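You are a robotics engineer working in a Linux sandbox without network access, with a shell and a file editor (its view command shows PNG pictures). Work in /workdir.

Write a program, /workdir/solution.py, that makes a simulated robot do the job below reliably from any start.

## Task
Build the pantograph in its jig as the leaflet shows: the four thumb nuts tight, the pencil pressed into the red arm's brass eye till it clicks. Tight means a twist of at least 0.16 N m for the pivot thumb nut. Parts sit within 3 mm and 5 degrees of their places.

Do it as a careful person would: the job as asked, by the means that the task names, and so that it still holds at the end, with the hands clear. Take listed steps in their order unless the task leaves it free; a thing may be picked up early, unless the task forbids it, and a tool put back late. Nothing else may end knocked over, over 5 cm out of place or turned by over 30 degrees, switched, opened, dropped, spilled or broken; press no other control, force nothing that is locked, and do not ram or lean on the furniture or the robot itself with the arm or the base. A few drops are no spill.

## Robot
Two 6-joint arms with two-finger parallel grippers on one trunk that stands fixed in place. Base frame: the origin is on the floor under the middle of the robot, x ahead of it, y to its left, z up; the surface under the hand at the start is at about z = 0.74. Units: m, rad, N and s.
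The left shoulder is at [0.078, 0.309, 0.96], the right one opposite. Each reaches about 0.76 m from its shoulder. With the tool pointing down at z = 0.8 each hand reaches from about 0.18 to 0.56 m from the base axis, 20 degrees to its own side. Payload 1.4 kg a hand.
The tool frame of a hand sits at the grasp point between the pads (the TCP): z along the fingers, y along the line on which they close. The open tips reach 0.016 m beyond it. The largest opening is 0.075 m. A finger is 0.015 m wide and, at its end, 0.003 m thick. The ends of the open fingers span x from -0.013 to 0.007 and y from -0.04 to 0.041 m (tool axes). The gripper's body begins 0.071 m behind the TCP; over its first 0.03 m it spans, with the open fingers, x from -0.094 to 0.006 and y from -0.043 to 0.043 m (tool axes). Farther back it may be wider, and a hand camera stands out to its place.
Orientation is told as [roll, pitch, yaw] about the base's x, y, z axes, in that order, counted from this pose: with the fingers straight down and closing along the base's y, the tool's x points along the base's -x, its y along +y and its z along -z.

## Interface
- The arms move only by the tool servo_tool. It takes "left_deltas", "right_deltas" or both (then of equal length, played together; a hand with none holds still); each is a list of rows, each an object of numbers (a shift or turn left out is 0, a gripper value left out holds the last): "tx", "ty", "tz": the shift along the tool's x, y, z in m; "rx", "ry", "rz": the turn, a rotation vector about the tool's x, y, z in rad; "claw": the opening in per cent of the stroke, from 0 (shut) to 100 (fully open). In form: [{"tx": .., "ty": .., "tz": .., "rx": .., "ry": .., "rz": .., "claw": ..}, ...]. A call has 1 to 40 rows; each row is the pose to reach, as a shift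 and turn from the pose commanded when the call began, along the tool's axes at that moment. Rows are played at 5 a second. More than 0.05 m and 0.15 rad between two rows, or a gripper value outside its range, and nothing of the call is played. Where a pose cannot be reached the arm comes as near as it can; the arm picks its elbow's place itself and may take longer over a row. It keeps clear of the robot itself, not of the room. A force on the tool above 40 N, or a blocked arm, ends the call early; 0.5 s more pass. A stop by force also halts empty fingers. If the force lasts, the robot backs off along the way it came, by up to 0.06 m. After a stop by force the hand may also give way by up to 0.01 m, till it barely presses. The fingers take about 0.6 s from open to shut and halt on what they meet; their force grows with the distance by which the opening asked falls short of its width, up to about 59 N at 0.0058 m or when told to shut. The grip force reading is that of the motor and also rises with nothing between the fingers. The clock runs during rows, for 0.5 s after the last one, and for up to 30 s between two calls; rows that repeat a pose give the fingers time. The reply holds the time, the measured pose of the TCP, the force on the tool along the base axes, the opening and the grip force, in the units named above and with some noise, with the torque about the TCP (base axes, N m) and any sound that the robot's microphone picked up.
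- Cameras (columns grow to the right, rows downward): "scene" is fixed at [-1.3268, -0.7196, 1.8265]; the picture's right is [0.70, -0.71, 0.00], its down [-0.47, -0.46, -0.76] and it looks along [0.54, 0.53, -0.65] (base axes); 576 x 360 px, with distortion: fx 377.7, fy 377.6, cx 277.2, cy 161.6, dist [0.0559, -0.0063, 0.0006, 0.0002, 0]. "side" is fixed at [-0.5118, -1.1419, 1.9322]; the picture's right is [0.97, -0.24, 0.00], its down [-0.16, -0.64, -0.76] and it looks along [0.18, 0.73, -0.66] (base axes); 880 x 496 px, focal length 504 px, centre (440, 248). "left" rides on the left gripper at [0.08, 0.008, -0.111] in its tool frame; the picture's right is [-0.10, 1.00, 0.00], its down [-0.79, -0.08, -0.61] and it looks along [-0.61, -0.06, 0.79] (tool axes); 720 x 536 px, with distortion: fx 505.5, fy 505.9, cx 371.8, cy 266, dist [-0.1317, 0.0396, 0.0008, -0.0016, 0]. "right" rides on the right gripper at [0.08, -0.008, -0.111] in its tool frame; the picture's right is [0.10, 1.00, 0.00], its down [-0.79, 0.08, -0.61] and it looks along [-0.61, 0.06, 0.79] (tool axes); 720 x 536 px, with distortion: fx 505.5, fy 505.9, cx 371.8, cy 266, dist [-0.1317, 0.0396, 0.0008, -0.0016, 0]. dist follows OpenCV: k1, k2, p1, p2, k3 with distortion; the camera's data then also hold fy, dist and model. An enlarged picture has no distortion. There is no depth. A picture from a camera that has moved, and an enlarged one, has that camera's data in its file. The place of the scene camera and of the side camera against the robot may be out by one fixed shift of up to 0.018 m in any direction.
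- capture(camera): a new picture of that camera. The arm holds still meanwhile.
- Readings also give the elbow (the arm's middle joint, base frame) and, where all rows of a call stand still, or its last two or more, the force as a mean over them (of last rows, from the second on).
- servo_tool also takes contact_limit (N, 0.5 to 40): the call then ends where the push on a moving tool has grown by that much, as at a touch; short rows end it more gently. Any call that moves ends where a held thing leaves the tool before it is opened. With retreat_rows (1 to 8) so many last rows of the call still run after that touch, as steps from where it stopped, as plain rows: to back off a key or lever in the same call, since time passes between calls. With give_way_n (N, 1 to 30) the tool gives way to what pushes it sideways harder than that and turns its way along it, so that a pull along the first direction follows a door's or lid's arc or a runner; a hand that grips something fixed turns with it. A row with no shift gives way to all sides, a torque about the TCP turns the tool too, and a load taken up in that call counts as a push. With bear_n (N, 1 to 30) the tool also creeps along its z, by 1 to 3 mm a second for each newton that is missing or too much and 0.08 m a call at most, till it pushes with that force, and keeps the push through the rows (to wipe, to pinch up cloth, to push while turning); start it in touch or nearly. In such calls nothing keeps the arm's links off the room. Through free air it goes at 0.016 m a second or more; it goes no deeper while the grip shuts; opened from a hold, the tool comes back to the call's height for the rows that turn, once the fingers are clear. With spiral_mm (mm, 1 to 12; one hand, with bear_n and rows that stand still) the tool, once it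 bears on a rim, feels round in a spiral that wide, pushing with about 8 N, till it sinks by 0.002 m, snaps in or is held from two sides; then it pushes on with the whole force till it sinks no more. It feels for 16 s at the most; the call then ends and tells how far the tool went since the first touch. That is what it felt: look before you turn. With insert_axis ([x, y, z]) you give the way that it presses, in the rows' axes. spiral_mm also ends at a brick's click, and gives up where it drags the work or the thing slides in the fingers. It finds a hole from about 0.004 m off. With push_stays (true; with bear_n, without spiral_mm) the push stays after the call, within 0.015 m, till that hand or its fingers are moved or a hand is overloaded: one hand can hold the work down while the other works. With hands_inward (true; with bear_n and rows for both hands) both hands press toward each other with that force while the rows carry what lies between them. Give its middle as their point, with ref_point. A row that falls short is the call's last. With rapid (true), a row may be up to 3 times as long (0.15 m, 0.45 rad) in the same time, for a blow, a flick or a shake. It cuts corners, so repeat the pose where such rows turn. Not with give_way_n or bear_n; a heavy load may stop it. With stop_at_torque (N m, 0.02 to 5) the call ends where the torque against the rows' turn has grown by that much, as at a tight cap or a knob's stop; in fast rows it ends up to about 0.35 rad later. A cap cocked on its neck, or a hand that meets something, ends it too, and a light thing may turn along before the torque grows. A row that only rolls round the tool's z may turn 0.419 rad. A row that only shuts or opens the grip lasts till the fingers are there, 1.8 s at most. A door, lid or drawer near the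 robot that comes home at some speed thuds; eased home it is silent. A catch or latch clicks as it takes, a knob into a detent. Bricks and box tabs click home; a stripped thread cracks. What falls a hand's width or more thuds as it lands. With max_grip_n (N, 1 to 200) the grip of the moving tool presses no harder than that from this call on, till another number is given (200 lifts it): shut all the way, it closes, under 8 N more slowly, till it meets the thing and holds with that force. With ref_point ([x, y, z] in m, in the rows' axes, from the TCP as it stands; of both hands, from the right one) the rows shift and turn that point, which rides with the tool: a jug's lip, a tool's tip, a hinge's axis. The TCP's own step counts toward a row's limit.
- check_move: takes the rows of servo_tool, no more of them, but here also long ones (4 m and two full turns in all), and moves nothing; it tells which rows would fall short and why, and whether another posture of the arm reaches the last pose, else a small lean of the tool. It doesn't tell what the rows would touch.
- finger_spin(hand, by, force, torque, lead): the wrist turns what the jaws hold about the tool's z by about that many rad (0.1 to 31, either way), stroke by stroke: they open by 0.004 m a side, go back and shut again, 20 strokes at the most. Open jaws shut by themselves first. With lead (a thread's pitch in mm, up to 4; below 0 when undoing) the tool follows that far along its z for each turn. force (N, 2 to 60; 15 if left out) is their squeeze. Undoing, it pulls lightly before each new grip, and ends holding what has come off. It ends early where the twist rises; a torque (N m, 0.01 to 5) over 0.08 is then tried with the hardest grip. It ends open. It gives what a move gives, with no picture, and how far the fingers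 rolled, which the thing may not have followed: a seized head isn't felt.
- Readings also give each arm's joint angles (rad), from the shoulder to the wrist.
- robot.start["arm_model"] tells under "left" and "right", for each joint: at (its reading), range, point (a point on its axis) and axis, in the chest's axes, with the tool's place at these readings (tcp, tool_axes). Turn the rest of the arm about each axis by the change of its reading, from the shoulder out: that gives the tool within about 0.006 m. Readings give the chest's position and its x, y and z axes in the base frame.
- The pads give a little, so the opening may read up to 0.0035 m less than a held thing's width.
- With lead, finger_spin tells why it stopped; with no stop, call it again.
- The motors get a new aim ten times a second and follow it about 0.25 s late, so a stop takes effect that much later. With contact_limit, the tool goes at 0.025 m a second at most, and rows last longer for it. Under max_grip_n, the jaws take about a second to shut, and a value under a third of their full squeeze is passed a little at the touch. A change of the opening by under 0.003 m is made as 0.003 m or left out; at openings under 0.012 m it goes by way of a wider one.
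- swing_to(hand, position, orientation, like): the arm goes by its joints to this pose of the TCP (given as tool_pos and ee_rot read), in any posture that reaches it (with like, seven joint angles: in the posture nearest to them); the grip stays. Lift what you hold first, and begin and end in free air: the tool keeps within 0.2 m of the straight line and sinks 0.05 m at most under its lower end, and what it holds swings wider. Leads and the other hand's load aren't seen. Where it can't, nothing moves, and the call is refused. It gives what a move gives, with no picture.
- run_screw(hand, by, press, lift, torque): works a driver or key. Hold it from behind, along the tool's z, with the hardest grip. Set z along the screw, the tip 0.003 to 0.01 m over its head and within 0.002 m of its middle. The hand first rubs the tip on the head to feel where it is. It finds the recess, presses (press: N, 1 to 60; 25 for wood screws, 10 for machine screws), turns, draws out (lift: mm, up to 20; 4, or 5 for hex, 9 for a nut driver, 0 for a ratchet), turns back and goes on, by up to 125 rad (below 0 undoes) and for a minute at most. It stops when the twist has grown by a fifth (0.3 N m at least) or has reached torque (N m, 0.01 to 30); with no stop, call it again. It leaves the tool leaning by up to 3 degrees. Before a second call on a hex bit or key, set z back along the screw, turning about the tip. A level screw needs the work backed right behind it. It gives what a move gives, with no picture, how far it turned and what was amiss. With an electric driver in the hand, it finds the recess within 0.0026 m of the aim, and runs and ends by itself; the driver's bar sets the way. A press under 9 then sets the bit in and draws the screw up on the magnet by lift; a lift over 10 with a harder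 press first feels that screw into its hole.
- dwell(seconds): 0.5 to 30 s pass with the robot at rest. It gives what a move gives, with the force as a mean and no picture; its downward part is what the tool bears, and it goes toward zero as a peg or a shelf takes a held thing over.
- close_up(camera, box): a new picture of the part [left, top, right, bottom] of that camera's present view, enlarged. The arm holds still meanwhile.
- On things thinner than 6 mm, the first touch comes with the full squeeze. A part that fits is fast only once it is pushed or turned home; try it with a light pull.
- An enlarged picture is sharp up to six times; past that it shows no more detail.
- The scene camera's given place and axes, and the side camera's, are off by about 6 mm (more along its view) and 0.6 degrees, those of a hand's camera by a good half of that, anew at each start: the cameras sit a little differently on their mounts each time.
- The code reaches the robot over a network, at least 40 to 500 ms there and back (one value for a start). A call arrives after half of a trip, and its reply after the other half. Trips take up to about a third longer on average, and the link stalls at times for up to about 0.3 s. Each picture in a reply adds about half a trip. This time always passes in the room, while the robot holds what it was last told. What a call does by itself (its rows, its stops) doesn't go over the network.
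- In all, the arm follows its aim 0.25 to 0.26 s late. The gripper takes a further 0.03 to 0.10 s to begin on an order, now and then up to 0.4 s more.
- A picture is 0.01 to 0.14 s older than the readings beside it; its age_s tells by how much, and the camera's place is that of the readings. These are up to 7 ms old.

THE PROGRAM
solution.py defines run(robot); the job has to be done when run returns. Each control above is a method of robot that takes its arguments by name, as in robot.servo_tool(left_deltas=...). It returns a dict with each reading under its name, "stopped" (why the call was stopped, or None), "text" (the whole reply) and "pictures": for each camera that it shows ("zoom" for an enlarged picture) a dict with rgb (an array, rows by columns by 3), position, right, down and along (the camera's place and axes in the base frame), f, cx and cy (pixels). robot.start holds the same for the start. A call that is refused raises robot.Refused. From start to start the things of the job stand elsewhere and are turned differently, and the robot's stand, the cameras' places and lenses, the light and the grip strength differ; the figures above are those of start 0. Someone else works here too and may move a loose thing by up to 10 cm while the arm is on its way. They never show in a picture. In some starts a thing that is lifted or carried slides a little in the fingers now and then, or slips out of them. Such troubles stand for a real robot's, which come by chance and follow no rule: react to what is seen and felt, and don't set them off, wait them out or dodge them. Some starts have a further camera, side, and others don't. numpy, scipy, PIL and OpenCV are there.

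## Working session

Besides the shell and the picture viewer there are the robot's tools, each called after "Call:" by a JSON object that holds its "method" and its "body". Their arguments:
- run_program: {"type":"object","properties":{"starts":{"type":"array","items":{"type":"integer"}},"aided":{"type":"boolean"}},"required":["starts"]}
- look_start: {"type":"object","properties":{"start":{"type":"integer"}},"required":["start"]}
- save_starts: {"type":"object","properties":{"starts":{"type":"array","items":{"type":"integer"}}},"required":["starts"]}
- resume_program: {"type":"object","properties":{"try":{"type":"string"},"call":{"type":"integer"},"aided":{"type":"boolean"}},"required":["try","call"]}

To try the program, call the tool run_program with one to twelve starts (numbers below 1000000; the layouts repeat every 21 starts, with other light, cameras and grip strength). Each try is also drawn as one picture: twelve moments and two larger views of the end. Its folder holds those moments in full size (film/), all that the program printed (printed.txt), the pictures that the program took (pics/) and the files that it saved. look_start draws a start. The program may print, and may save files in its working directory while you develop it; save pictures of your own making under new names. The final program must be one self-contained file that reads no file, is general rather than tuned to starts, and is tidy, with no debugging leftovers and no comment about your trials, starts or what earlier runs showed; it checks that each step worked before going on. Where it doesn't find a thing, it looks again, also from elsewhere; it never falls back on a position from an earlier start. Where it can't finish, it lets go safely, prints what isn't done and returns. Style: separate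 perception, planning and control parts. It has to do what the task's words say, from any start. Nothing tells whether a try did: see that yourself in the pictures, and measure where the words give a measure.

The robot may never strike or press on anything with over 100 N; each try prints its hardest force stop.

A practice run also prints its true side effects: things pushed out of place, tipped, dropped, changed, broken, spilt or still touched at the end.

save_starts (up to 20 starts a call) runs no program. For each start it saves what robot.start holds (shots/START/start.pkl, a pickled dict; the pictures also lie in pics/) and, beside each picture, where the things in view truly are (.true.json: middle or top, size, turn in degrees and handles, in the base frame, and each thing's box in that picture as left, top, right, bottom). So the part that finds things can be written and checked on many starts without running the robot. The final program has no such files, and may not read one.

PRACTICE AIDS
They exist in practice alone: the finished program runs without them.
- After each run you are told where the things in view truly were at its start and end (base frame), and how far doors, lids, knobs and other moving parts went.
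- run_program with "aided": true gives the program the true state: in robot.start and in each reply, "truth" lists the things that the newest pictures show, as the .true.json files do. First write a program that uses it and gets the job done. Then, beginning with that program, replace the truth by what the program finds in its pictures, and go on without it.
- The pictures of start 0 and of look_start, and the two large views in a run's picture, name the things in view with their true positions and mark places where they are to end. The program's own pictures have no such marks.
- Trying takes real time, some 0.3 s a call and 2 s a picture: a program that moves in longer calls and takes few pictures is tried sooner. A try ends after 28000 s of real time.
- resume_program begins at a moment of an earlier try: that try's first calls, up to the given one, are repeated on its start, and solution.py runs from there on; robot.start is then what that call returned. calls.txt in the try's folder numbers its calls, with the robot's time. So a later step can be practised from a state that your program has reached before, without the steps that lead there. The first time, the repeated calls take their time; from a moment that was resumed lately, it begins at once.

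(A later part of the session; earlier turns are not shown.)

```bash
cd /workdir; cat dev/k0.py; cat dev/f4.py; cat dev/lay.py; cat solution.py | tail -60; ls runs/008_start0 runs/008_start0/pics | head -60
```

```text
import numpy as np, cv2, json, pickle, os, time
from scipy.spatial.transform import Rotation as Rot
R0=np.diag([-1.,1,-1])
def rpy2R(r): return Rot.from_euler('xyz',r).as_matrix()@R0
def R2rpy(R): return Rot.from_matrix(R@R0).as_euler('xyz')
def rv(R): return Rot.from_matrix(R).as_rotvec()
def ex(v): return Rot.from_rotvec(v).as_matrix()
def tool(yaw,lean=0,roll=0):
    return ex([0,0,yaw])@ex([0,-lean,0])@ex([roll,0,0])@R0
LOG=[]
class Hand:
    def __init__(s,robot,name):
        s.r=robot; s.n=name; s.take(robot.start); s.cp,s.cR=s.p.copy(),s.R.copy()
    def take(s,r):
        s.last=r
        s.p=np.array(r[s.n+'_tool_pos']); s.R=rpy2R(r[s.n+'_ee_rot']); s.q=np.array(r[s.n+'_joint angles'])
        s.f=np.array(r[s.n+'_contact_force']); s.open=r[s.n+'_opening']
    def go(s,p,R,claw=None,step=0.03,astep=0.1,hold=2,**kw):
        p=np.array(p,float)
        d=s.cR.T@(p-s.cp); w=rv(s.cR.T@R)
        n=max(1,int(np.ceil(max(np.linalg.norm(d)/step,np.linalg.norm(w)/astep))))
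        rows=[]
        for i in list(range(1,n+1))+[n]*hold:
            t=i/n; row=dict(zip(('tx','ty','tz','rx','ry','rz'),map(float,np.r_[d*t,w*t])))
            if claw is not None: row['claw']=claw
            rows.append(row)
        r=s.r.servo_tool(**{s.n+'_deltas':rows},**kw)
        s.cp,s.cR=p,R; s.take(r)
        LOG.append(dict(kind='go',hand=s.n,cp=p,cR=R,r={k:v for k,v in r.items() if k!='pictures'}))
        if r['stopped']: print('STOP',r['stopped'])
        return r
    def err(s): return np.round((s.p-s.cp)*1000,1), np.round(np.degrees(rv(s.R@s.cR.T)),2)
    def snap(s,box=None,cam=None):
        cam=cam or s.n
        r=s.r.capture(camera=cam) if box is None else s.r.close_up(camera=cam,box=[int(b) for b in box])
        p=list(r['pictures'].values())[0]
        LOG.append(dict(kind='pic',hand=s.n,cam=cam,box=box,pic=p,r=s.last|{'pictures':None},keys=list(r.keys())))
        return p
def proj(p,X):
    d=np.array(X)-p['position']; z=d@p['along']
    return p['cx']+p['f']*(d@p['right'])/z, p['cy']+p['f']*(d@p['down'])/z
def zoom(h,p,X,w,cam=None):
    u,v=proj(p,X); H,W=p['rgb'].shape[:2]
    u=np.clip(u,w,W-w); v=np.clip(v,w*.75,H-w*.75)
    return h.snap([u-w,v-w*.75,u+w,v+w*.75],cam)
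def save(): pickle.dump(LOG,open('log.pkl','wb'))
LIM=np.array([[-2.583,3.019],[-1.535,2.059],[0.035,3.054],[-1.535,1.535],[0.035,3.106],[-2.059,2.059]])
def rx(a): c,s=np.cos(a),np.sin(a); return np.array([[1,0,0],[0,c,-s],[0,s,c]])
def ry(a): c,s=np.cos(a),np.sin(a); return np.array([[c,0,s],[0,1,0],[-s,0,c]])
def rz(a): c,s=np.cos(a),np.sin(a); return np.array([[c,-s,0],[s,c,0],[0,0,1]])
def fk(q,s):
    R=rz(s*q[0]); p=np.array([.06,-.3*s,.96])+R@[.02,0,0]
    R=R@ry(q[1]); p=p+R@[0,0,.264]
    R=R@ry(q[2]); p=p+R@[-.06,0,.245]
    R=R@ry(q[3]); p=p+R@[0,0,.074]
    R=R@rx(s*(q[4]-np.pi/2))@rz(s*q[5]); return p+R@[.044,0,.1663],R
def ik(p,R,s):
    W=p-R@[.044,0,.1663]-[.06,-.3*s,.96]; az=np.arctan2(W[1],W[0]); M=rz(-az)@R
    pitch=np.arctan2(M[0,2],M[2,2])%(2*np.pi); N=ry(-pitch)@M
    a6=np.arctan2(-N[1,2],N[2,2]); a7=np.arctan2(-N[0,1],N[0,0])
    r=np.hypot(W[0],W[1])-.02-.074*np.sin(pitch); z=W[2]-.074*np.cos(pitch)
    l1,l2=.264,np.hypot(.06,.245); c=(r*r+z*z-l1*l1-l2*l2)/(2*l1*l2)
    if abs(c)>1: return None
    b=np.arccos(c); q2=np.arctan2(r,z)-np.arctan2(l2*np.sin(b),l1+l2*c); q3=b+np.arctan2(.06,.245)
    return np.array([s*az,q2,q3,pitch-q2-q3,s*a6+np.pi/2,s*a7])
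def okq(q,m=0.05): return q is not None and (q>LIM[:,0]+m).all() and (q<LIM[:,1]-m).all() and q[2]>0.6
import sys,pickle,glob
sys.path.insert(0,'dev')
from cal1 import *
np.set_printoptions(precision=2,suppress=True,linewidth=170)
sets=[]
for f in ['runs/007_start2/log.pkl']+sorted(glob.glob('runs/008*/log.pkl')):
    L=[e for e in pickle.load(open(f,'rb')) if e['kind']=='pic']
    for hand in('left','right'):
        S=[e for e in L if e['hand']==hand][:10]; P=[]; Ms=[]
        for e in S:
            p=Picture(e['pic']); T=pose(e['r'][hand+'_tool_pos'],rpy2R(e['r'][hand+'_ee_rot'])); Ms.append(inv(T)@p.pose); P.append((p,e['r'][hand+'_opening']))
            if e['box'] is None: p.hidden[425:]=1
        sets.append((f,hand,P,np.median(Ms,0)))
for hand in('left','right'):
    M=np.mean([s[3] for s in sets if s[1]==hand],0); print(hand,M*1000,np.std([s[3] for s in sets if s[1]==hand],0)*1000)
    u,_,vt=np.linalg.svd(M[:3,:3]); M[:3,:3]=u@vt
    for s in sets:
        if s[1]==hand:
            for p,o in s[2]: p.pose=M
V=np.array([[7,2.3,11],[7.7,7,-16],[8,23,-55],[-7,0,14],[-40,2,-25],[7,0,11],[7.7,7,-16]])*1e-3
def fedges(V,o):
    P=[]
    for s in(-1,1):
        W=V*[1,s,1]+[0,s*o/2,0]
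        P+=[line_edges(W[0],W[1],(0,-s,0),12,(-1,-1,-1),.08),line_edges(W[6],W[2],(0,-s,0),12,(-1,-1,-1),.12),line_edges(W[0],W[0]-[0,s*.002,0],(0,0,-1),3,(-1,-1,-1),.3)]
        if o>.05: P.append(line_edges(W[3],W[4],(0,s,0),12,(-1,-1,-1)))
    return join(P)
Ts=[np.eye(4) for s in sets]
for reach in(16,12,8,5,3,2,2):
    obs=[]
    for (f,hand,P,M),T in zip(sets,Ts):
        O=[]
        for p,o in P:
            E=fedges(V,o); pts,px,n,w=seek_edges(p,E,T,reach*p.f[0]/505)
            idx=[int(np.argmin(((E.point-x)**2).sum(1))) for x in pts]; O.append((idx,px,n,w*505/p.f[0]))
        obs.append(O)
    def res(k,V,T):
        return np.concatenate([((px-p.project(apply(T,fedges(V,o).point[idx])))*n).sum(1)*w for (p,o),(idx,px,n,w) in zip(sets[k][2],obs[k])])
    for it in range(2):
        N=V.size+6*len(sets); A=np.zeros((N,N)); b=np.zeros(N); rs=[]
        for k,T in enumerate(Ts):
            r=res(k,V,T); J=np.stack([(r-res(k,V+1e-6*d.reshape(V.shape),T))/1e-6 for d in np.eye(V.size)]+[(r-res(k,V,T@from_twist(1e-6*d)))/1e-6 for d in np.eye(6)],1)
            w=1/(1+(r/(reach/3))**2)**2/(max(.7,reach/5))**2; ix=np.r_[np.arange(V.size),V.size+6*k+np.arange(6)]
            A[np.ix_(ix,ix)]+=J.T@(J*w[:,None]); b[ix]+=J.T@(w*r); rs.append(np.median(abs(r)))
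            M=sets[k][2][0][0].pose; Ad=adjoint(M); S=np.linalg.inv(Ad@spread(.003,.005)@Ad.T); ix=ix[V.size:]
            A[np.ix_(ix,ix)]+=S; b[ix]-=S@to_twist(T)
        A[:V.size,:V.size]+=np.eye(V.size)/.0007**2
        x=np.linalg.solve(A,b); V=V+x[:V.size].reshape(V.shape); Ts=[T@from_twist(x[V.size+6*k:][:6]) for k,T in enumerate(Ts)]
print(V*1000)
for s,T,r in zip(sets,Ts,rs): print(s[0],s[1],to_twist(T)*1000,round(r,2))
import json,pickle,numpy as np
for s in range(21):
    T={}
    import glob
    seen=[]
    for f in glob.glob(f'shots/{s}/pics/*.true.json'):
        for x in json.load(open(f))['things']:
            if not any(x['centre']==y['centre'] and x['name']==y['name'] for y in seen): seen.append(x)
    g=lambda n:' '.join(f"({x['centre'][0]*100:.0f},{x['centre'][1]*100:.0f}"+(f" L{x['yaw']:.0f}" if x['tilt']>3 else '')+')' for x in seen if x['name']==n)
    a=[x for x in seen if x['name']=='anchor arm'][0]
    print(s,'P',g('pivot post'),'T',g('tracer post'),'A',g('anchor block'),'N',g('pivot thumb nut'),'pen',g('pantograph pencil'),'Y',g('anchor arm'),a['yaw'])
    R=R@rx(s*(q[4]-np.pi/2))@rz(s*q[5]); return p+R@[.044,0,.1663],R
def ik(p,R,s):
    W=p-R@[.044,0,.1663]-[.06,-.3*s,.96]; az=np.arctan2(W[1],W[0]); M=rz(-az)@R
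    pitch=np.arctan2(M[0,2],M[2,2])%(2*np.pi); N=ry(-pitch)@M
    a6=np.arctan2(-N[1,2],N[2,2]); a7=np.arctan2(-N[0,1],N[0,0])
    r=np.hypot(W[0],W[1])-.02-.074*np.sin(pitch); z=W[2]-.074*np.cos(pitch)
    l1,l2=.264,np.hypot(.06,.245); c=(r*r+z*z-l1*l1-l2*l2)/(2*l1*l2)
    if abs(c)>1: return None
    b=np.arccos(c); q2=np.arctan2(r,z)-np.arctan2(l2*np.sin(b),l1+l2*c); q3=b+np.arctan2(.06,.245)
    return np.array([s*az,q2,q3,pitch-q2-q3,s*a6+np.pi/2,s*a7])
def okq(q,m=0.05): return q is not None and (q>LIM[:,0]+m).all() and (q<LIM[:,1]-m).all() and q[2]>0.6
def jac(q,s):
    p,R=fk(q,s); J=np.zeros((6,6))
    for i in range(6):
        p2,R2=fk(q+1e-6*np.eye(6)[i],s); J[:,i]=np.r_[p2-p,rv(R2@R.T)]/1e-6
    return J
class JH(Hand):
    def __init__(s,robot,n):
        s.s=-1 if n=='left' else 1; super().__init__(robot,n)
    def take(s,r):
        super().take(r); q=np.delete(s.q,2); p,R=fk(q,s.s); J=jac(q,s.s)
        W=np.r_[[1e4]*3,[2e3]*3]; A=np.vstack([J*W[:,None],np.eye(6)*2e3]); b=np.r_[np.r_[s.p-p,rv(s.R@R.T)]*W,np.zeros(6)]
        s.q=q+np.linalg.lstsq(A,b,rcond=None)[0]
    def swing(s,p,R):
        r=s.r.swing_to(hand=s.n,position=list(map(float,p)),orientation=list(map(float,R2rpy(R)))); s.take(r); s.cp,s.cR=np.array(p,float),R; s.qc=ik(s.cp,R,s.s)
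    def play(s,Q,tag=None,claw=None,**kw):
        rows=[]
        for q in Q:
            p,R=fk(q,s.s); row=dict(zip(('tx','ty','tz','rx','ry','rz'),map(float,np.r_[s.cR.T@(p-s.cp),rv(s.cR.T@R)])))
            if claw is not None: row['claw']=claw
            rows.append(row)
        q0=s.q; c0=s.qc; t0=s.last['clock']
        r=s.r.servo_tool(**{s.n+'_deltas':rows},**kw); s.cp,s.cR,s.qc=p,R,np.array(q); s.take(r)
        LOG.append(dict(kind='play',hand=s.n,tag=tag,Q=np.array(Q),q0=q0,c0=c0,q=s.q,dt=r['clock']-t0,r={k:v for k,v in r.items() if k!='pictures'}))
        if r['stopped']: print('STOP',tag,r['stopped'])
        return r
W0=np.array([8,24,19,15,12,14])*1e-3
def run(robot):
    rng=np.random.default_rng(1)
    h=JH(robot,'right'); p0=np.array([.42,-.2,.9]); R=tool(.2,.15)
    h.swing(p0,R); qb=ik(p0,R,1)
    for k in range(4):
        sg=rng.choice([-1,1],6); qt=qb+rng.normal(0,.01,6)
        for rep in range(3):
            a=qt-sg*(W0+.012); b=qt+sg*W0
            mid=(a+h.qc)/2
            h.play([mid,a,a,qt,qt+sg*W0*.6,b,b],('rep',qt,sg))
    for j in range(6):
        for d in(1,-1):
            q=qb.copy(); h.play([(q+h.qc)/2,q,q],('zero',)); q[j]+=d*(W0[j]+.012)*1.5; h.play([q-np.eye(6)[j]*d*.02,q,q],('pre',j,d))
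            for i in range(5):
                q=q.copy(); q[j]+=d*.003; h.play([q],('one',j,d))
    # pressing on the table side by side with the jig
    for p,R in((np.array([.42,-.02,.80]),tool(.6,0)),(np.array([.50,.0,.80]),tool(.6,.5))):
        h.swing(p+[0,0,.08],R); h.play([h.qc]*4,('shut',),claw=0)
        for dz in list(np.arange(0,.13,.012)):
            q=ik(p-[0,0,dz],R,1); h.play([(q+h.qc)/2,q,q,q] if dz==0 else [q,q,q],('press',dz))
            if h.last['stopped'] or h.f[2]>22: break
        q=ik(p+[0,0,.08],R,1); h.play([h.qc+(q-h.qc)*t for t in np.linspace(.1,1,10)],('up',))
    save()
runs/008_start0:
calls.txt
film
film.png
log.pkl
pics
printed.txt
solution.py

runs/008_start0/pics:
000_left.json
000_left.png
000_right.json
000_right.png
000_scene.json
000_scene.png
000_side.json
000_side.png
004_left.json
004_left.png
007_left.json
007_left.png
009_left.json
009_left.png
011_left.json
011_left.png
014_left.json
014_left.png
015_zoom.json
015_zoom.png
017_right.json
017_right.png
019_right.json
019_right.png
022_right.json
022_right.png
024_right.json
024_right.png
026_right.json
026_right.png
029_right.json
029_right.png
030_zoom.json
030_zoom.png
```

```bash
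cd /workdir; python dev/lay.py
```

```text
0 P (66,-38) (45,-11 L30) (62,2) T (40,-34 L-14) A (29,-43) N (62,-25) (61,-31) (32,-31) (27,-16) pen (38,-45) Y (43,28) 168.0
1 P (66,-7) (40,-28) (64,-43) T (33,-35 L130) A (62,-21) N (37,-33) (30,-42) (51,-21) (73,-31) pen (46,-43) Y (41,33) 166.0
2 P (76,-7) (65,-7) (59,-12) T (42,-20 L96) A (40,-28) N (34,5) (68,-26) (35,-16) (34,-4) pen (49,-32) Y (47,42) 156.0
3 P (41,-38) (72,-29) (38,-33 L-22) T (44,-25 L122) A (33,14) N (43,-19) (42,-28) (35,-25) (62,-37) pen (48,-35) Y (44,36) 180.0
4 P (72,-39) (58,-26) (45,-27) T (75,-22 L-165) A (81,-27) N (74,-44) (45,-48) (49,-33) (37,-6) pen (43,-41) Y (56,26) 179.0
5 P (28,-41) (40,-29) (42,-33) T (54,-24 L91) A (35,-32) N (29,-33) (27,-7) (44,-47) (66,-29) pen (52,-47) Y (55,26) -166.0
6 P (70,-7) (74,-4 L62) (42,-25) T (63,-21 L74) A (74,-34) N (59,-38) (40,-43) (39,-19) (37,-31) pen (52,-40) Y (56,30) 180.0
7 P (36,-39) (36,-30) (68,-27) T (69,-36 L-59) A (49,-45) N (30,-37) (31,-28) (61,-44) (40,-28) pen (42,-45) Y (39,28) 167.0
8 P (39,-13) (44,-24) (75,10) T (48,-27 L35) A (38,-1) N (71,-11) (75,-30) (40,-20) pen (60,-31) Y (47,42) 156.0
9 P (61,-38) (41,-36) (60,-27) T (63,-10 L140) A (68,-41) N (36,-33) (54,-27) (50,-45) (30,-29) pen (35,-42) Y (56,25) 176.0
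10 P (78,-37) (52,-22) (42,-37) T (70,4 L-76) A (34,-30) N (67,-15) (37,-38) (34,-14) (35,-25) pen (42,-28) Y (52,32) -165.0
11 P (64,-31) (55,-30) (61,-35) T (40,-41 L107) A (38,-34) N (65,-11) (31,-42) (66,-46) (45,-31) pen (41,-52) Y (46,21) -165.0
12 P (77,-31) (38,-32) (48,-48) T (45,-42 L22) A (33,-4) N (74,-24) (33,-36) (36,-27) (36,-45) pen (43,-48) Y (47,27) 169.0
13 P (30,21) (32,-3) (44,-2) T (62,13 L130) A (29,3) N (27,-5) (37,-3) (50,-1) (64,-4) pen (40,-10) Y (49,49) 180.0
14 P (57,-17 L-6) (65,-6) (47,-30) T (45,-21 L-156) A (65,-35) N (40,-31) (32,-18) (46,-18) (44,-36) pen (57,-37) Y (46,37) 155.0
15 P (59,-32) (52,-12) (43,-22) T (51,-16 L-19) A (38,2) N (62,-12) (39,-14) (38,-32) (47,-16) pen (50,-26) Y (49,42) -158.0
16 P (70,-23) (37,-28) (45,-20) T (49,-33 L33) A (33,3) N (43,-35) (35,-37) (36,-23) (56,-34) pen (44,-28) Y (55,40) -151.0
17 P (68,1) (63,38 L-85) (41,-10) T (29,10 L172) A (32,4) N (41,3) (45,8) (63,18) (52,-13) pen (33,-4) Y (39,63) -170.0
18 P (66,-33) (41,-20 L-7) (69,7) T (60,-18 L158) A (34,-3) N (38,-21) (42,-28) (50,-36) (47,-25) pen (56,-36) Y (50,38) 173.0
19 P (48,-29 L143) (38,-41) (44,-32) T (44,-27 L-165) A (76,-30) N (36,-29) (35,-16) (35,-37) (46,-29) pen (45,-41) Y (40,29) 156.0
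20 P (57,-44) (66,-36) (36,-41) T (31,-31 L-28) A (64,-22) N (52,-41) (46,-28) (54,-20) (32,-9) pen (46,-40) Y (50,30) 180.0
```

View /workdir/start0/pics/000_side.png

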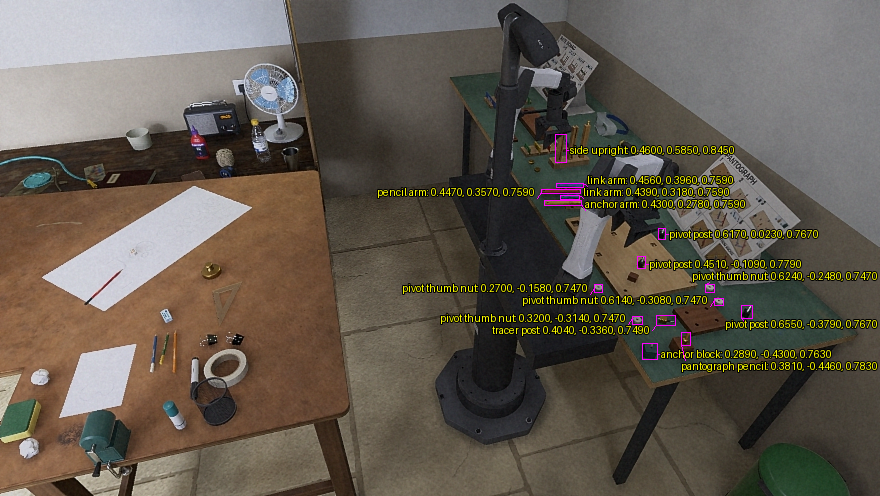

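```bash
cd /workdir; cat rot.py; cat runs/008_start0/solution.py | tail -30; python rot.py m1.png 3 runs/008_start0/pics/{004_left,007_left,009_left,017_right,019_right,022_right}.png
```

```text
import sys,cv2,numpy as np
out=sys.argv[1]; n=int(sys.argv[2])
ims=[cv2.imread(f)[::-1,::-1].copy() for f in sys.argv[3:]]
ims=[cv2.resize(i,(720,540)) if i.shape[:2]!=(536,720) else np.pad(i,((0,4),(0,0),(0,0))) for i in ims]
for i,f in zip(ims,sys.argv[3:]): cv2.putText(i,f.split('/')[-1][:-4],(5,20),0,0.6,(255,0,255),2)
while len(ims)%n: ims.append(ims[0]*0)
cv2.imwrite(out,np.vstack([np.hstack(ims[i:i+n]) for i in range(0,len(ims),n)]))
    R=R@ry(q[2]); p=p+R@[-.06,0,.245]
    R=R@ry(q[3]); p=p+R@[0,0,.074]
    R=R@rx(s*(q[4]-np.pi/2))@rz(s*q[5]); return p+R@[.044,0,.1663],R
def ik(p,R,s):
    W=p-R@[.044,0,.1663]-[.06,-.3*s,.96]; az=np.arctan2(W[1],W[0]); M=rz(-az)@R
    pitch=np.arctan2(M[0,2],M[2,2])%(2*np.pi); N=ry(-pitch)@M
    a6=np.arctan2(-N[1,2],N[2,2]); a7=np.arctan2(-N[0,1],N[0,0])
    r=np.hypot(W[0],W[1])-.02-.074*np.sin(pitch); z=W[2]-.074*np.cos(pitch)
    l1,l2=.264,np.hypot(.06,.245); c=(r*r+z*z-l1*l1-l2*l2)/(2*l1*l2)
    if abs(c)>1: return None
    b=np.arccos(c); q2=np.arctan2(r,z)-np.arctan2(l2*np.sin(b),l1+l2*c); q3=b+np.arctan2(.06,.245)
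    return np.array([s*az,q2,q3,pitch-q2-q3,s*a6+np.pi/2,s*a7])
def okq(q,m=0.05): return q is not None and (q>LIM[:,0]+m).all() and (q<LIM[:,1]-m).all() and q[2]>0.6
def run(robot):
    np.set_printoptions(precision=1,suppress=True,linewidth=150)
    t0=time.time()
    H={n:Hand(robot,n) for n in('left','right')}
    def swing(n,p,R):
        h=H[n]; r=robot.swing_to(hand=n,position=list(p),orientation=list(R2rpy(R))); h.take(r); h.cp,h.cR=np.array(p,float),R
    L,Rr=H['left'],H['right']
    swing('left',[.3,.42,1.0],tool(0)); swing('right',[.3,-.42,1.0],tool(0))
    for h,s,views in((L,-1,[([.33,.42,1.02],0.25,.0,100),([.36,.2,1.02],-.2,.1,100),([.36,.16,.98],-.5,0,0),([.45,.2,1.0],0,.35,0),([.3,.42,1.0],0,0,100)]),
                     (Rr,1,[([.33,-.36,1.02],0,.0,100),([.46,-.3,1.05],0,.45,0),([.36,-.14,1.0],.5,0,0),([.33,-.12,1.02],0.1,.05,100),([.46,-.1,1.02],0.3,.45,100),([.3,-.42,1.0],0,0,100)])):
        for p,yaw,lean,claw in views:
            R=tool(yaw,lean)
            assert okq(ik(np.array(p),R,s),.02),(p,yaw,lean)
            h.go(p,R,claw=claw,step=.045,astep=.14,hold=1); h.snap()
        h.snap([220,170,540,410]) 
    print(t0,time.time())
    save()
```

View /workdir/m1.png

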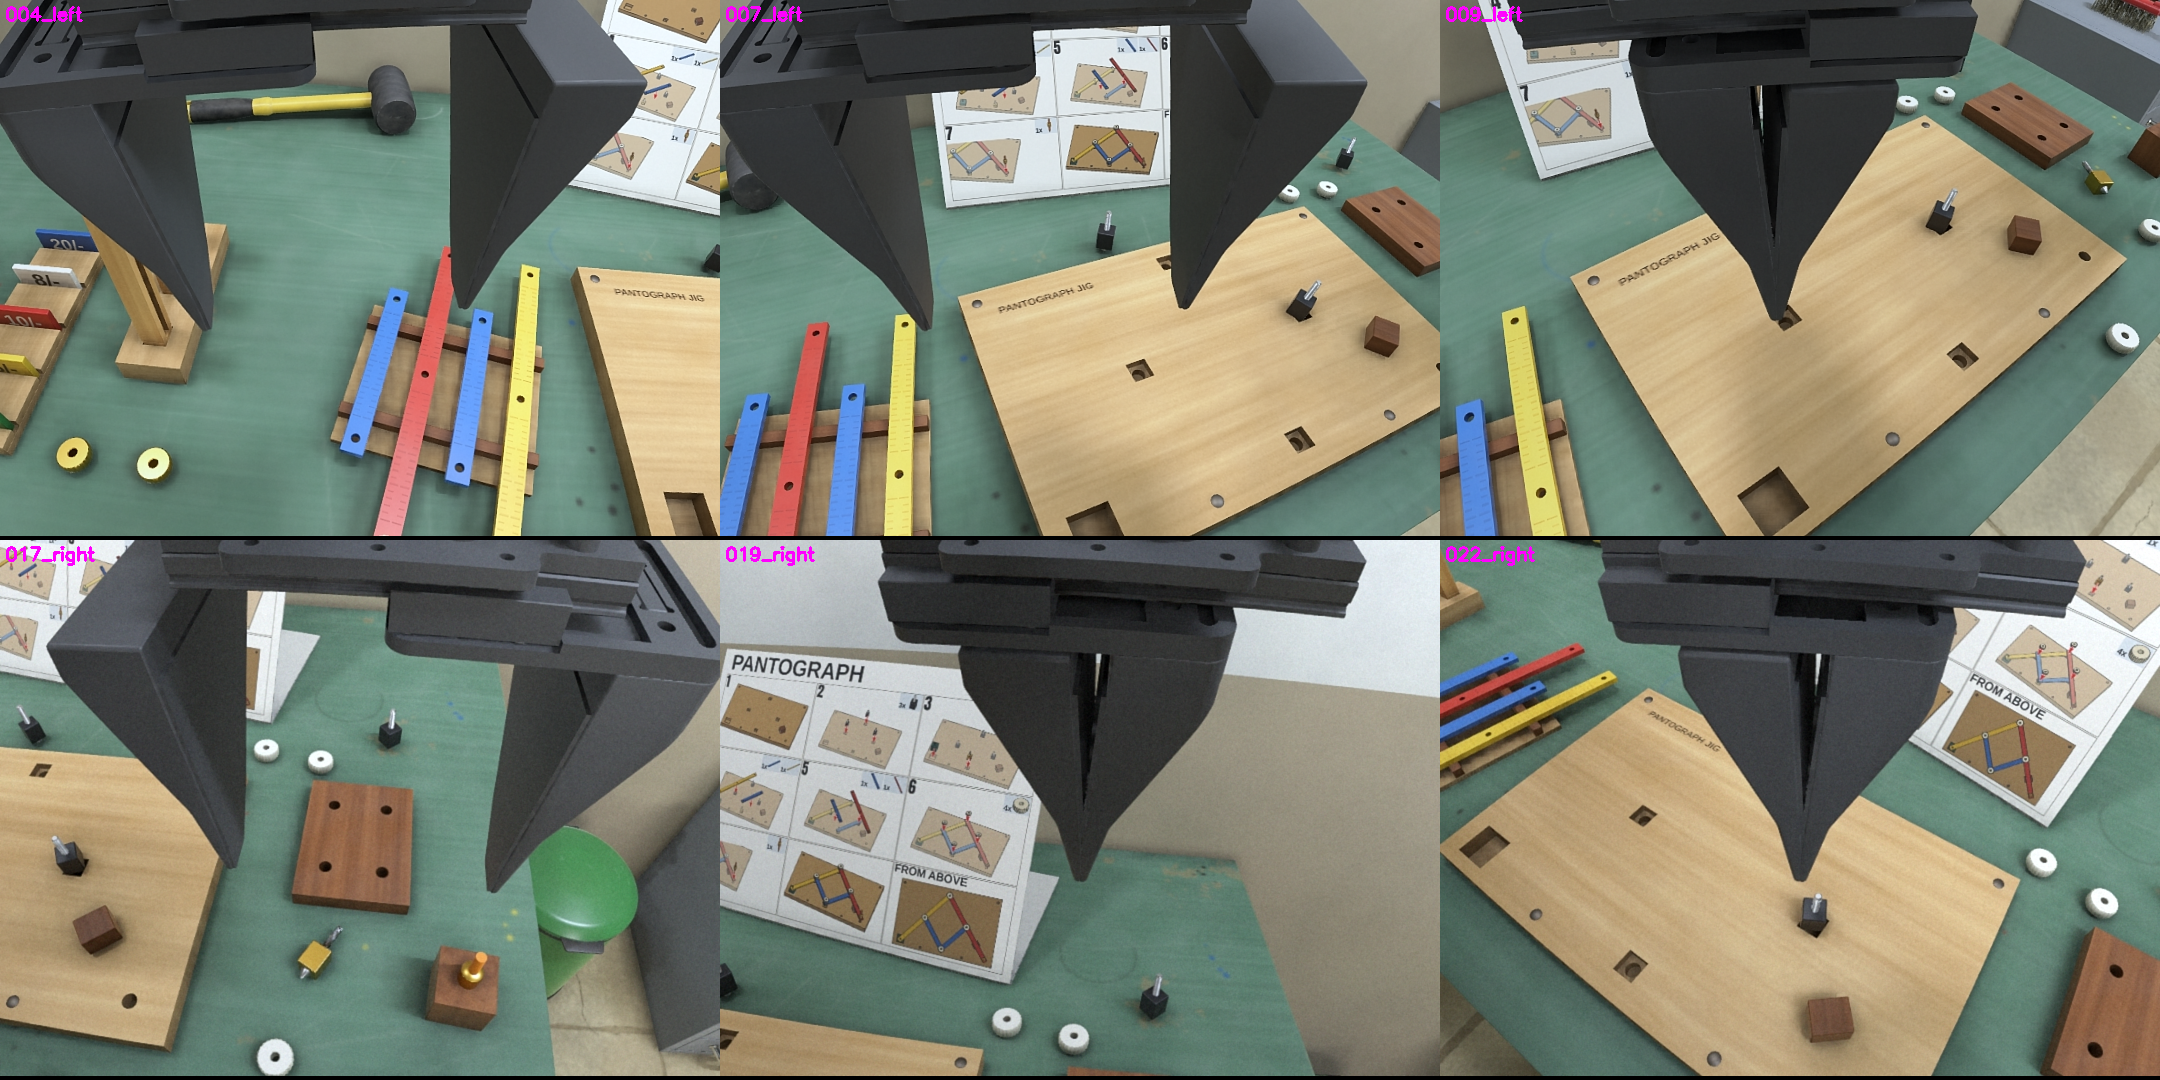

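```bash
cd /workdir; python - <<'E'
import pickle,json,glob,numpy as np
s=pickle.load(open('shots/3/start.pkl','rb'))
print([k for k in s]); print(json.dumps(s['arm_model'])[:1500]); print(s['chest position'],s['chest axes'])
for k in (0,3,5,6,14):
  seen=set()
  for f in glob.glob(f'shots/{k}/pics/*.true.json'):
    for x in json.load(open(f))['things']:
        if x['tilt']>3 and str(x['centre']) not in seen: seen.add(str(x['centre'])); print(k,{a:b for a,b in x.items() if a!='box'})
L=pickle.load(open('runs/008_start0/log.pkl','rb'))
print([ (e['kind'],e['hand']) for e in L][:8]); print(L[0]['r']['text'])
E
```

```text
['stopped', 'text', 'clock', 'left_tool_pos', 'left_ee_rot', 'left_contact_force', 'left_ft_torque', 'left_opening', 'left_finger_force', 'left_joint angles', 'left_elbow', 'right_tool_pos', 'right_ee_rot', 'right_contact_force', 'right_ft_torque', 'right_opening', 'right_finger_force', 'right_joint angles', 'right_elbow', 'chest position', 'chest axes', 'pictures', 'arm_model']
{"left": {"at": [-0.35378, 0.12409, 0.0, 1.76732, 1.27095, 1.58249, -0.34034], "range": [[-2.58309, 3.01942], [-1.53589, 2.05949], [0.0, 0.0], [0.03491, 3.05433], [-1.53589, 1.53589], [0.03491, 3.10669], [-2.05949, 2.05949]], "point": [[0.06, 0.3, -0.0409], [0.0788, 0.3069, 0.0], [0.0788, 0.3069, 0.0], [0.1094, 0.3182, 0.262], [0.3453, 0.4053, 0.2417], [0.3809, 0.4185, 0.1669], [0.343, 0.4049, 0.1324]], "axis": [[0.0, 0.0, -1.0], [-0.3464, 0.9381, 0.0], [0.0, 0.0, 0.0], [-0.3464, 0.9381, 0.0], [-0.3464, 0.9381, 0.0], [0.9379, 0.3463, -0.0208], [0.0235, -0.0037, 0.9997]], "slides": [false, false, false, false, false, false, false], "tcp": [0.2959, 0.4048, 0.0025], "tool_axes": [[-0.9996, -0.0133, 0.0235], [-0.0132, 0.9999, 0.0041], [-0.0235, 0.0037, -0.9997]]}, "right": {"at": [-0.8128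, 0.07313, 0.0, 1.80572, 1.26693, 1.57464, -0.79971], "range": [[-2.58309, 3.01942], [-1.53589, 2.05949], [0.0, 0.0], [0.03491, 3.05433], [-1.53589, 1.53589], [0.03491, 3.10669], [-2.05949, 2.05949]], "point": [[0.06, -0.3, -0.0409], [0.0738, -0.3145, 0.0], [0.0738, -0.3145, 0.0], [0.087, -0.3285, 0.2633], [0.26, -0.5113, 0.2462], [0.287, -0.5398, 0.172], [0.2596, -0.5111, 0.1369]], "axis": [[0.0, 0.0, 1.0], [0.7263, 0.6874, 0.0], [0.0, 0.0, 0.0], [0.7263, 0.6874, 0.0], [0.7263, 0.6874, 0.0], [-0.6874, 0.7263, 0.0042], [-0.0057, 0.0004, -1.0]], "slides": [false, false, false, false, false, false, false], "tcp": [0.2149, -0.5105, 0.0061], "tool_axes": [[-0.9999, 0.0132, 0.0057], [0.0132, 0.9999, 0
[0.0001, -0.0, 0.96] [[1.0, -0.0002, 0.0], [0.0002, 1.0, 0.0], [0.0, 0.0, 1.0]]
0 {'name': 'tracer post', 'centre': [0.404, -0.336, 0.749], 'size': [0.018, 0.018, 0.054], 'yaw': -14.0, 'tilt': 90, 'foot_top_z': [0.74, 0.758]}
0 {'name': 'pivot post', 'centre': [0.451, -0.109, 0.779], 'size': [0.018, 0.018, 0.054], 'yaw': 30.0, 'tilt': 6, 'foot_top_z': [0.751, 0.807]}
3 {'name': 'tracer post', 'centre': [0.436, -0.251, 0.749], 'size': [0.018, 0.018, 0.054], 'yaw': 122.0, 'tilt': 90, 'foot_top_z': [0.74, 0.758]}
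3 {'name': 'pivot post', 'centre': [0.378, -0.332, 0.749], 'size': [0.018, 0.018, 0.054], 'yaw': -22.0, 'tilt': 90, 'foot_top_z': [0.74, 0.758]}
5 {'name': 'tracer post', 'centre': [0.538, -0.245, 0.757], 'size': [0.018, 0.018, 0.054], 'yaw': 91.0, 'tilt': 57, 'foot_top_z': [0.735, 0.779]}
6 {'name': 'tracer post', 'centre': [0.626, -0.207, 0.749], 'size': [0.018, 0.018, 0.054], 'yaw': 74.0, 'tilt': 90, 'foot_top_z': [0.74, 0.758]}
6 {'name': 'pivot post', 'centre': [0.739, -0.038, 0.749], 'size': [0.018, 0.018, 0.054], 'yaw': 62.0, 'tilt': 90, 'foot_top_z': [0.74, 0.758]}
14 {'name': 'pivot post', 'centre': [0.571, -0.171, 0.749], 'size': [0.018, 0.018, 0.054], 'yaw': -6.0, 'tilt': 90, 'foot_top_z': [0.74, 0.758]}
14 {'name': 'tracer post', 'centre': [0.449, -0.206, 0.749], 'size': [0.018, 0.018, 0.054], 'yaw': -156.0, 'tilt': 90, 'foot_top_z': [0.74, 0.758]}
[('go', 'left'), ('pic', 'left'), ('go', 'left'), ('pic', 'left'), ('go', 'left'), ('pic', 'left'), ('go', 'left'), ('pic', 'left')]
clock: 3.6
left_tool_pos: [0.3277, 0.4228, 1.0194]
left_ee_rot: [0.005, -0.01, 0.229]
left_contact_force: [-2.2, -0.8, -3.1]
left_ft_torque: [0.01, -0.02, -0.09]
left_opening: 0.075
left_finger_force: 0.0
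left_joint angles: [-0.403, 0.255, 0.0, 1.377, 1.497, 1.574, -0.175]
left_elbow: [0.14, 0.3339, 1.2149]
right_tool_pos: [0.299, -0.4196, 0.991]
right_ee_rot: [0.01, 0.024, -0.012]
right_contact_force: [-0.6, 0.4, -1.4]
right_ft_torque: [0.0, -0.03, 0.0]
right_opening: 0.075
right_finger_force: 0.0
right_joint angles: [-0.401, 0.159, 0.0, 1.614, 1.395, 1.571, -0.389]
right_elbow: [0.1171, -0.3239, 1.2211]
left joints allow a turn about the tool's z of: [1.92, -2.269]
chest position: [0.0, -0.0, 0.9602]
chest axes: [[1.0, 0.0, 0.0], [0.0, 1.0, 0.0], [0.0, 0.0, 1.0]]
```

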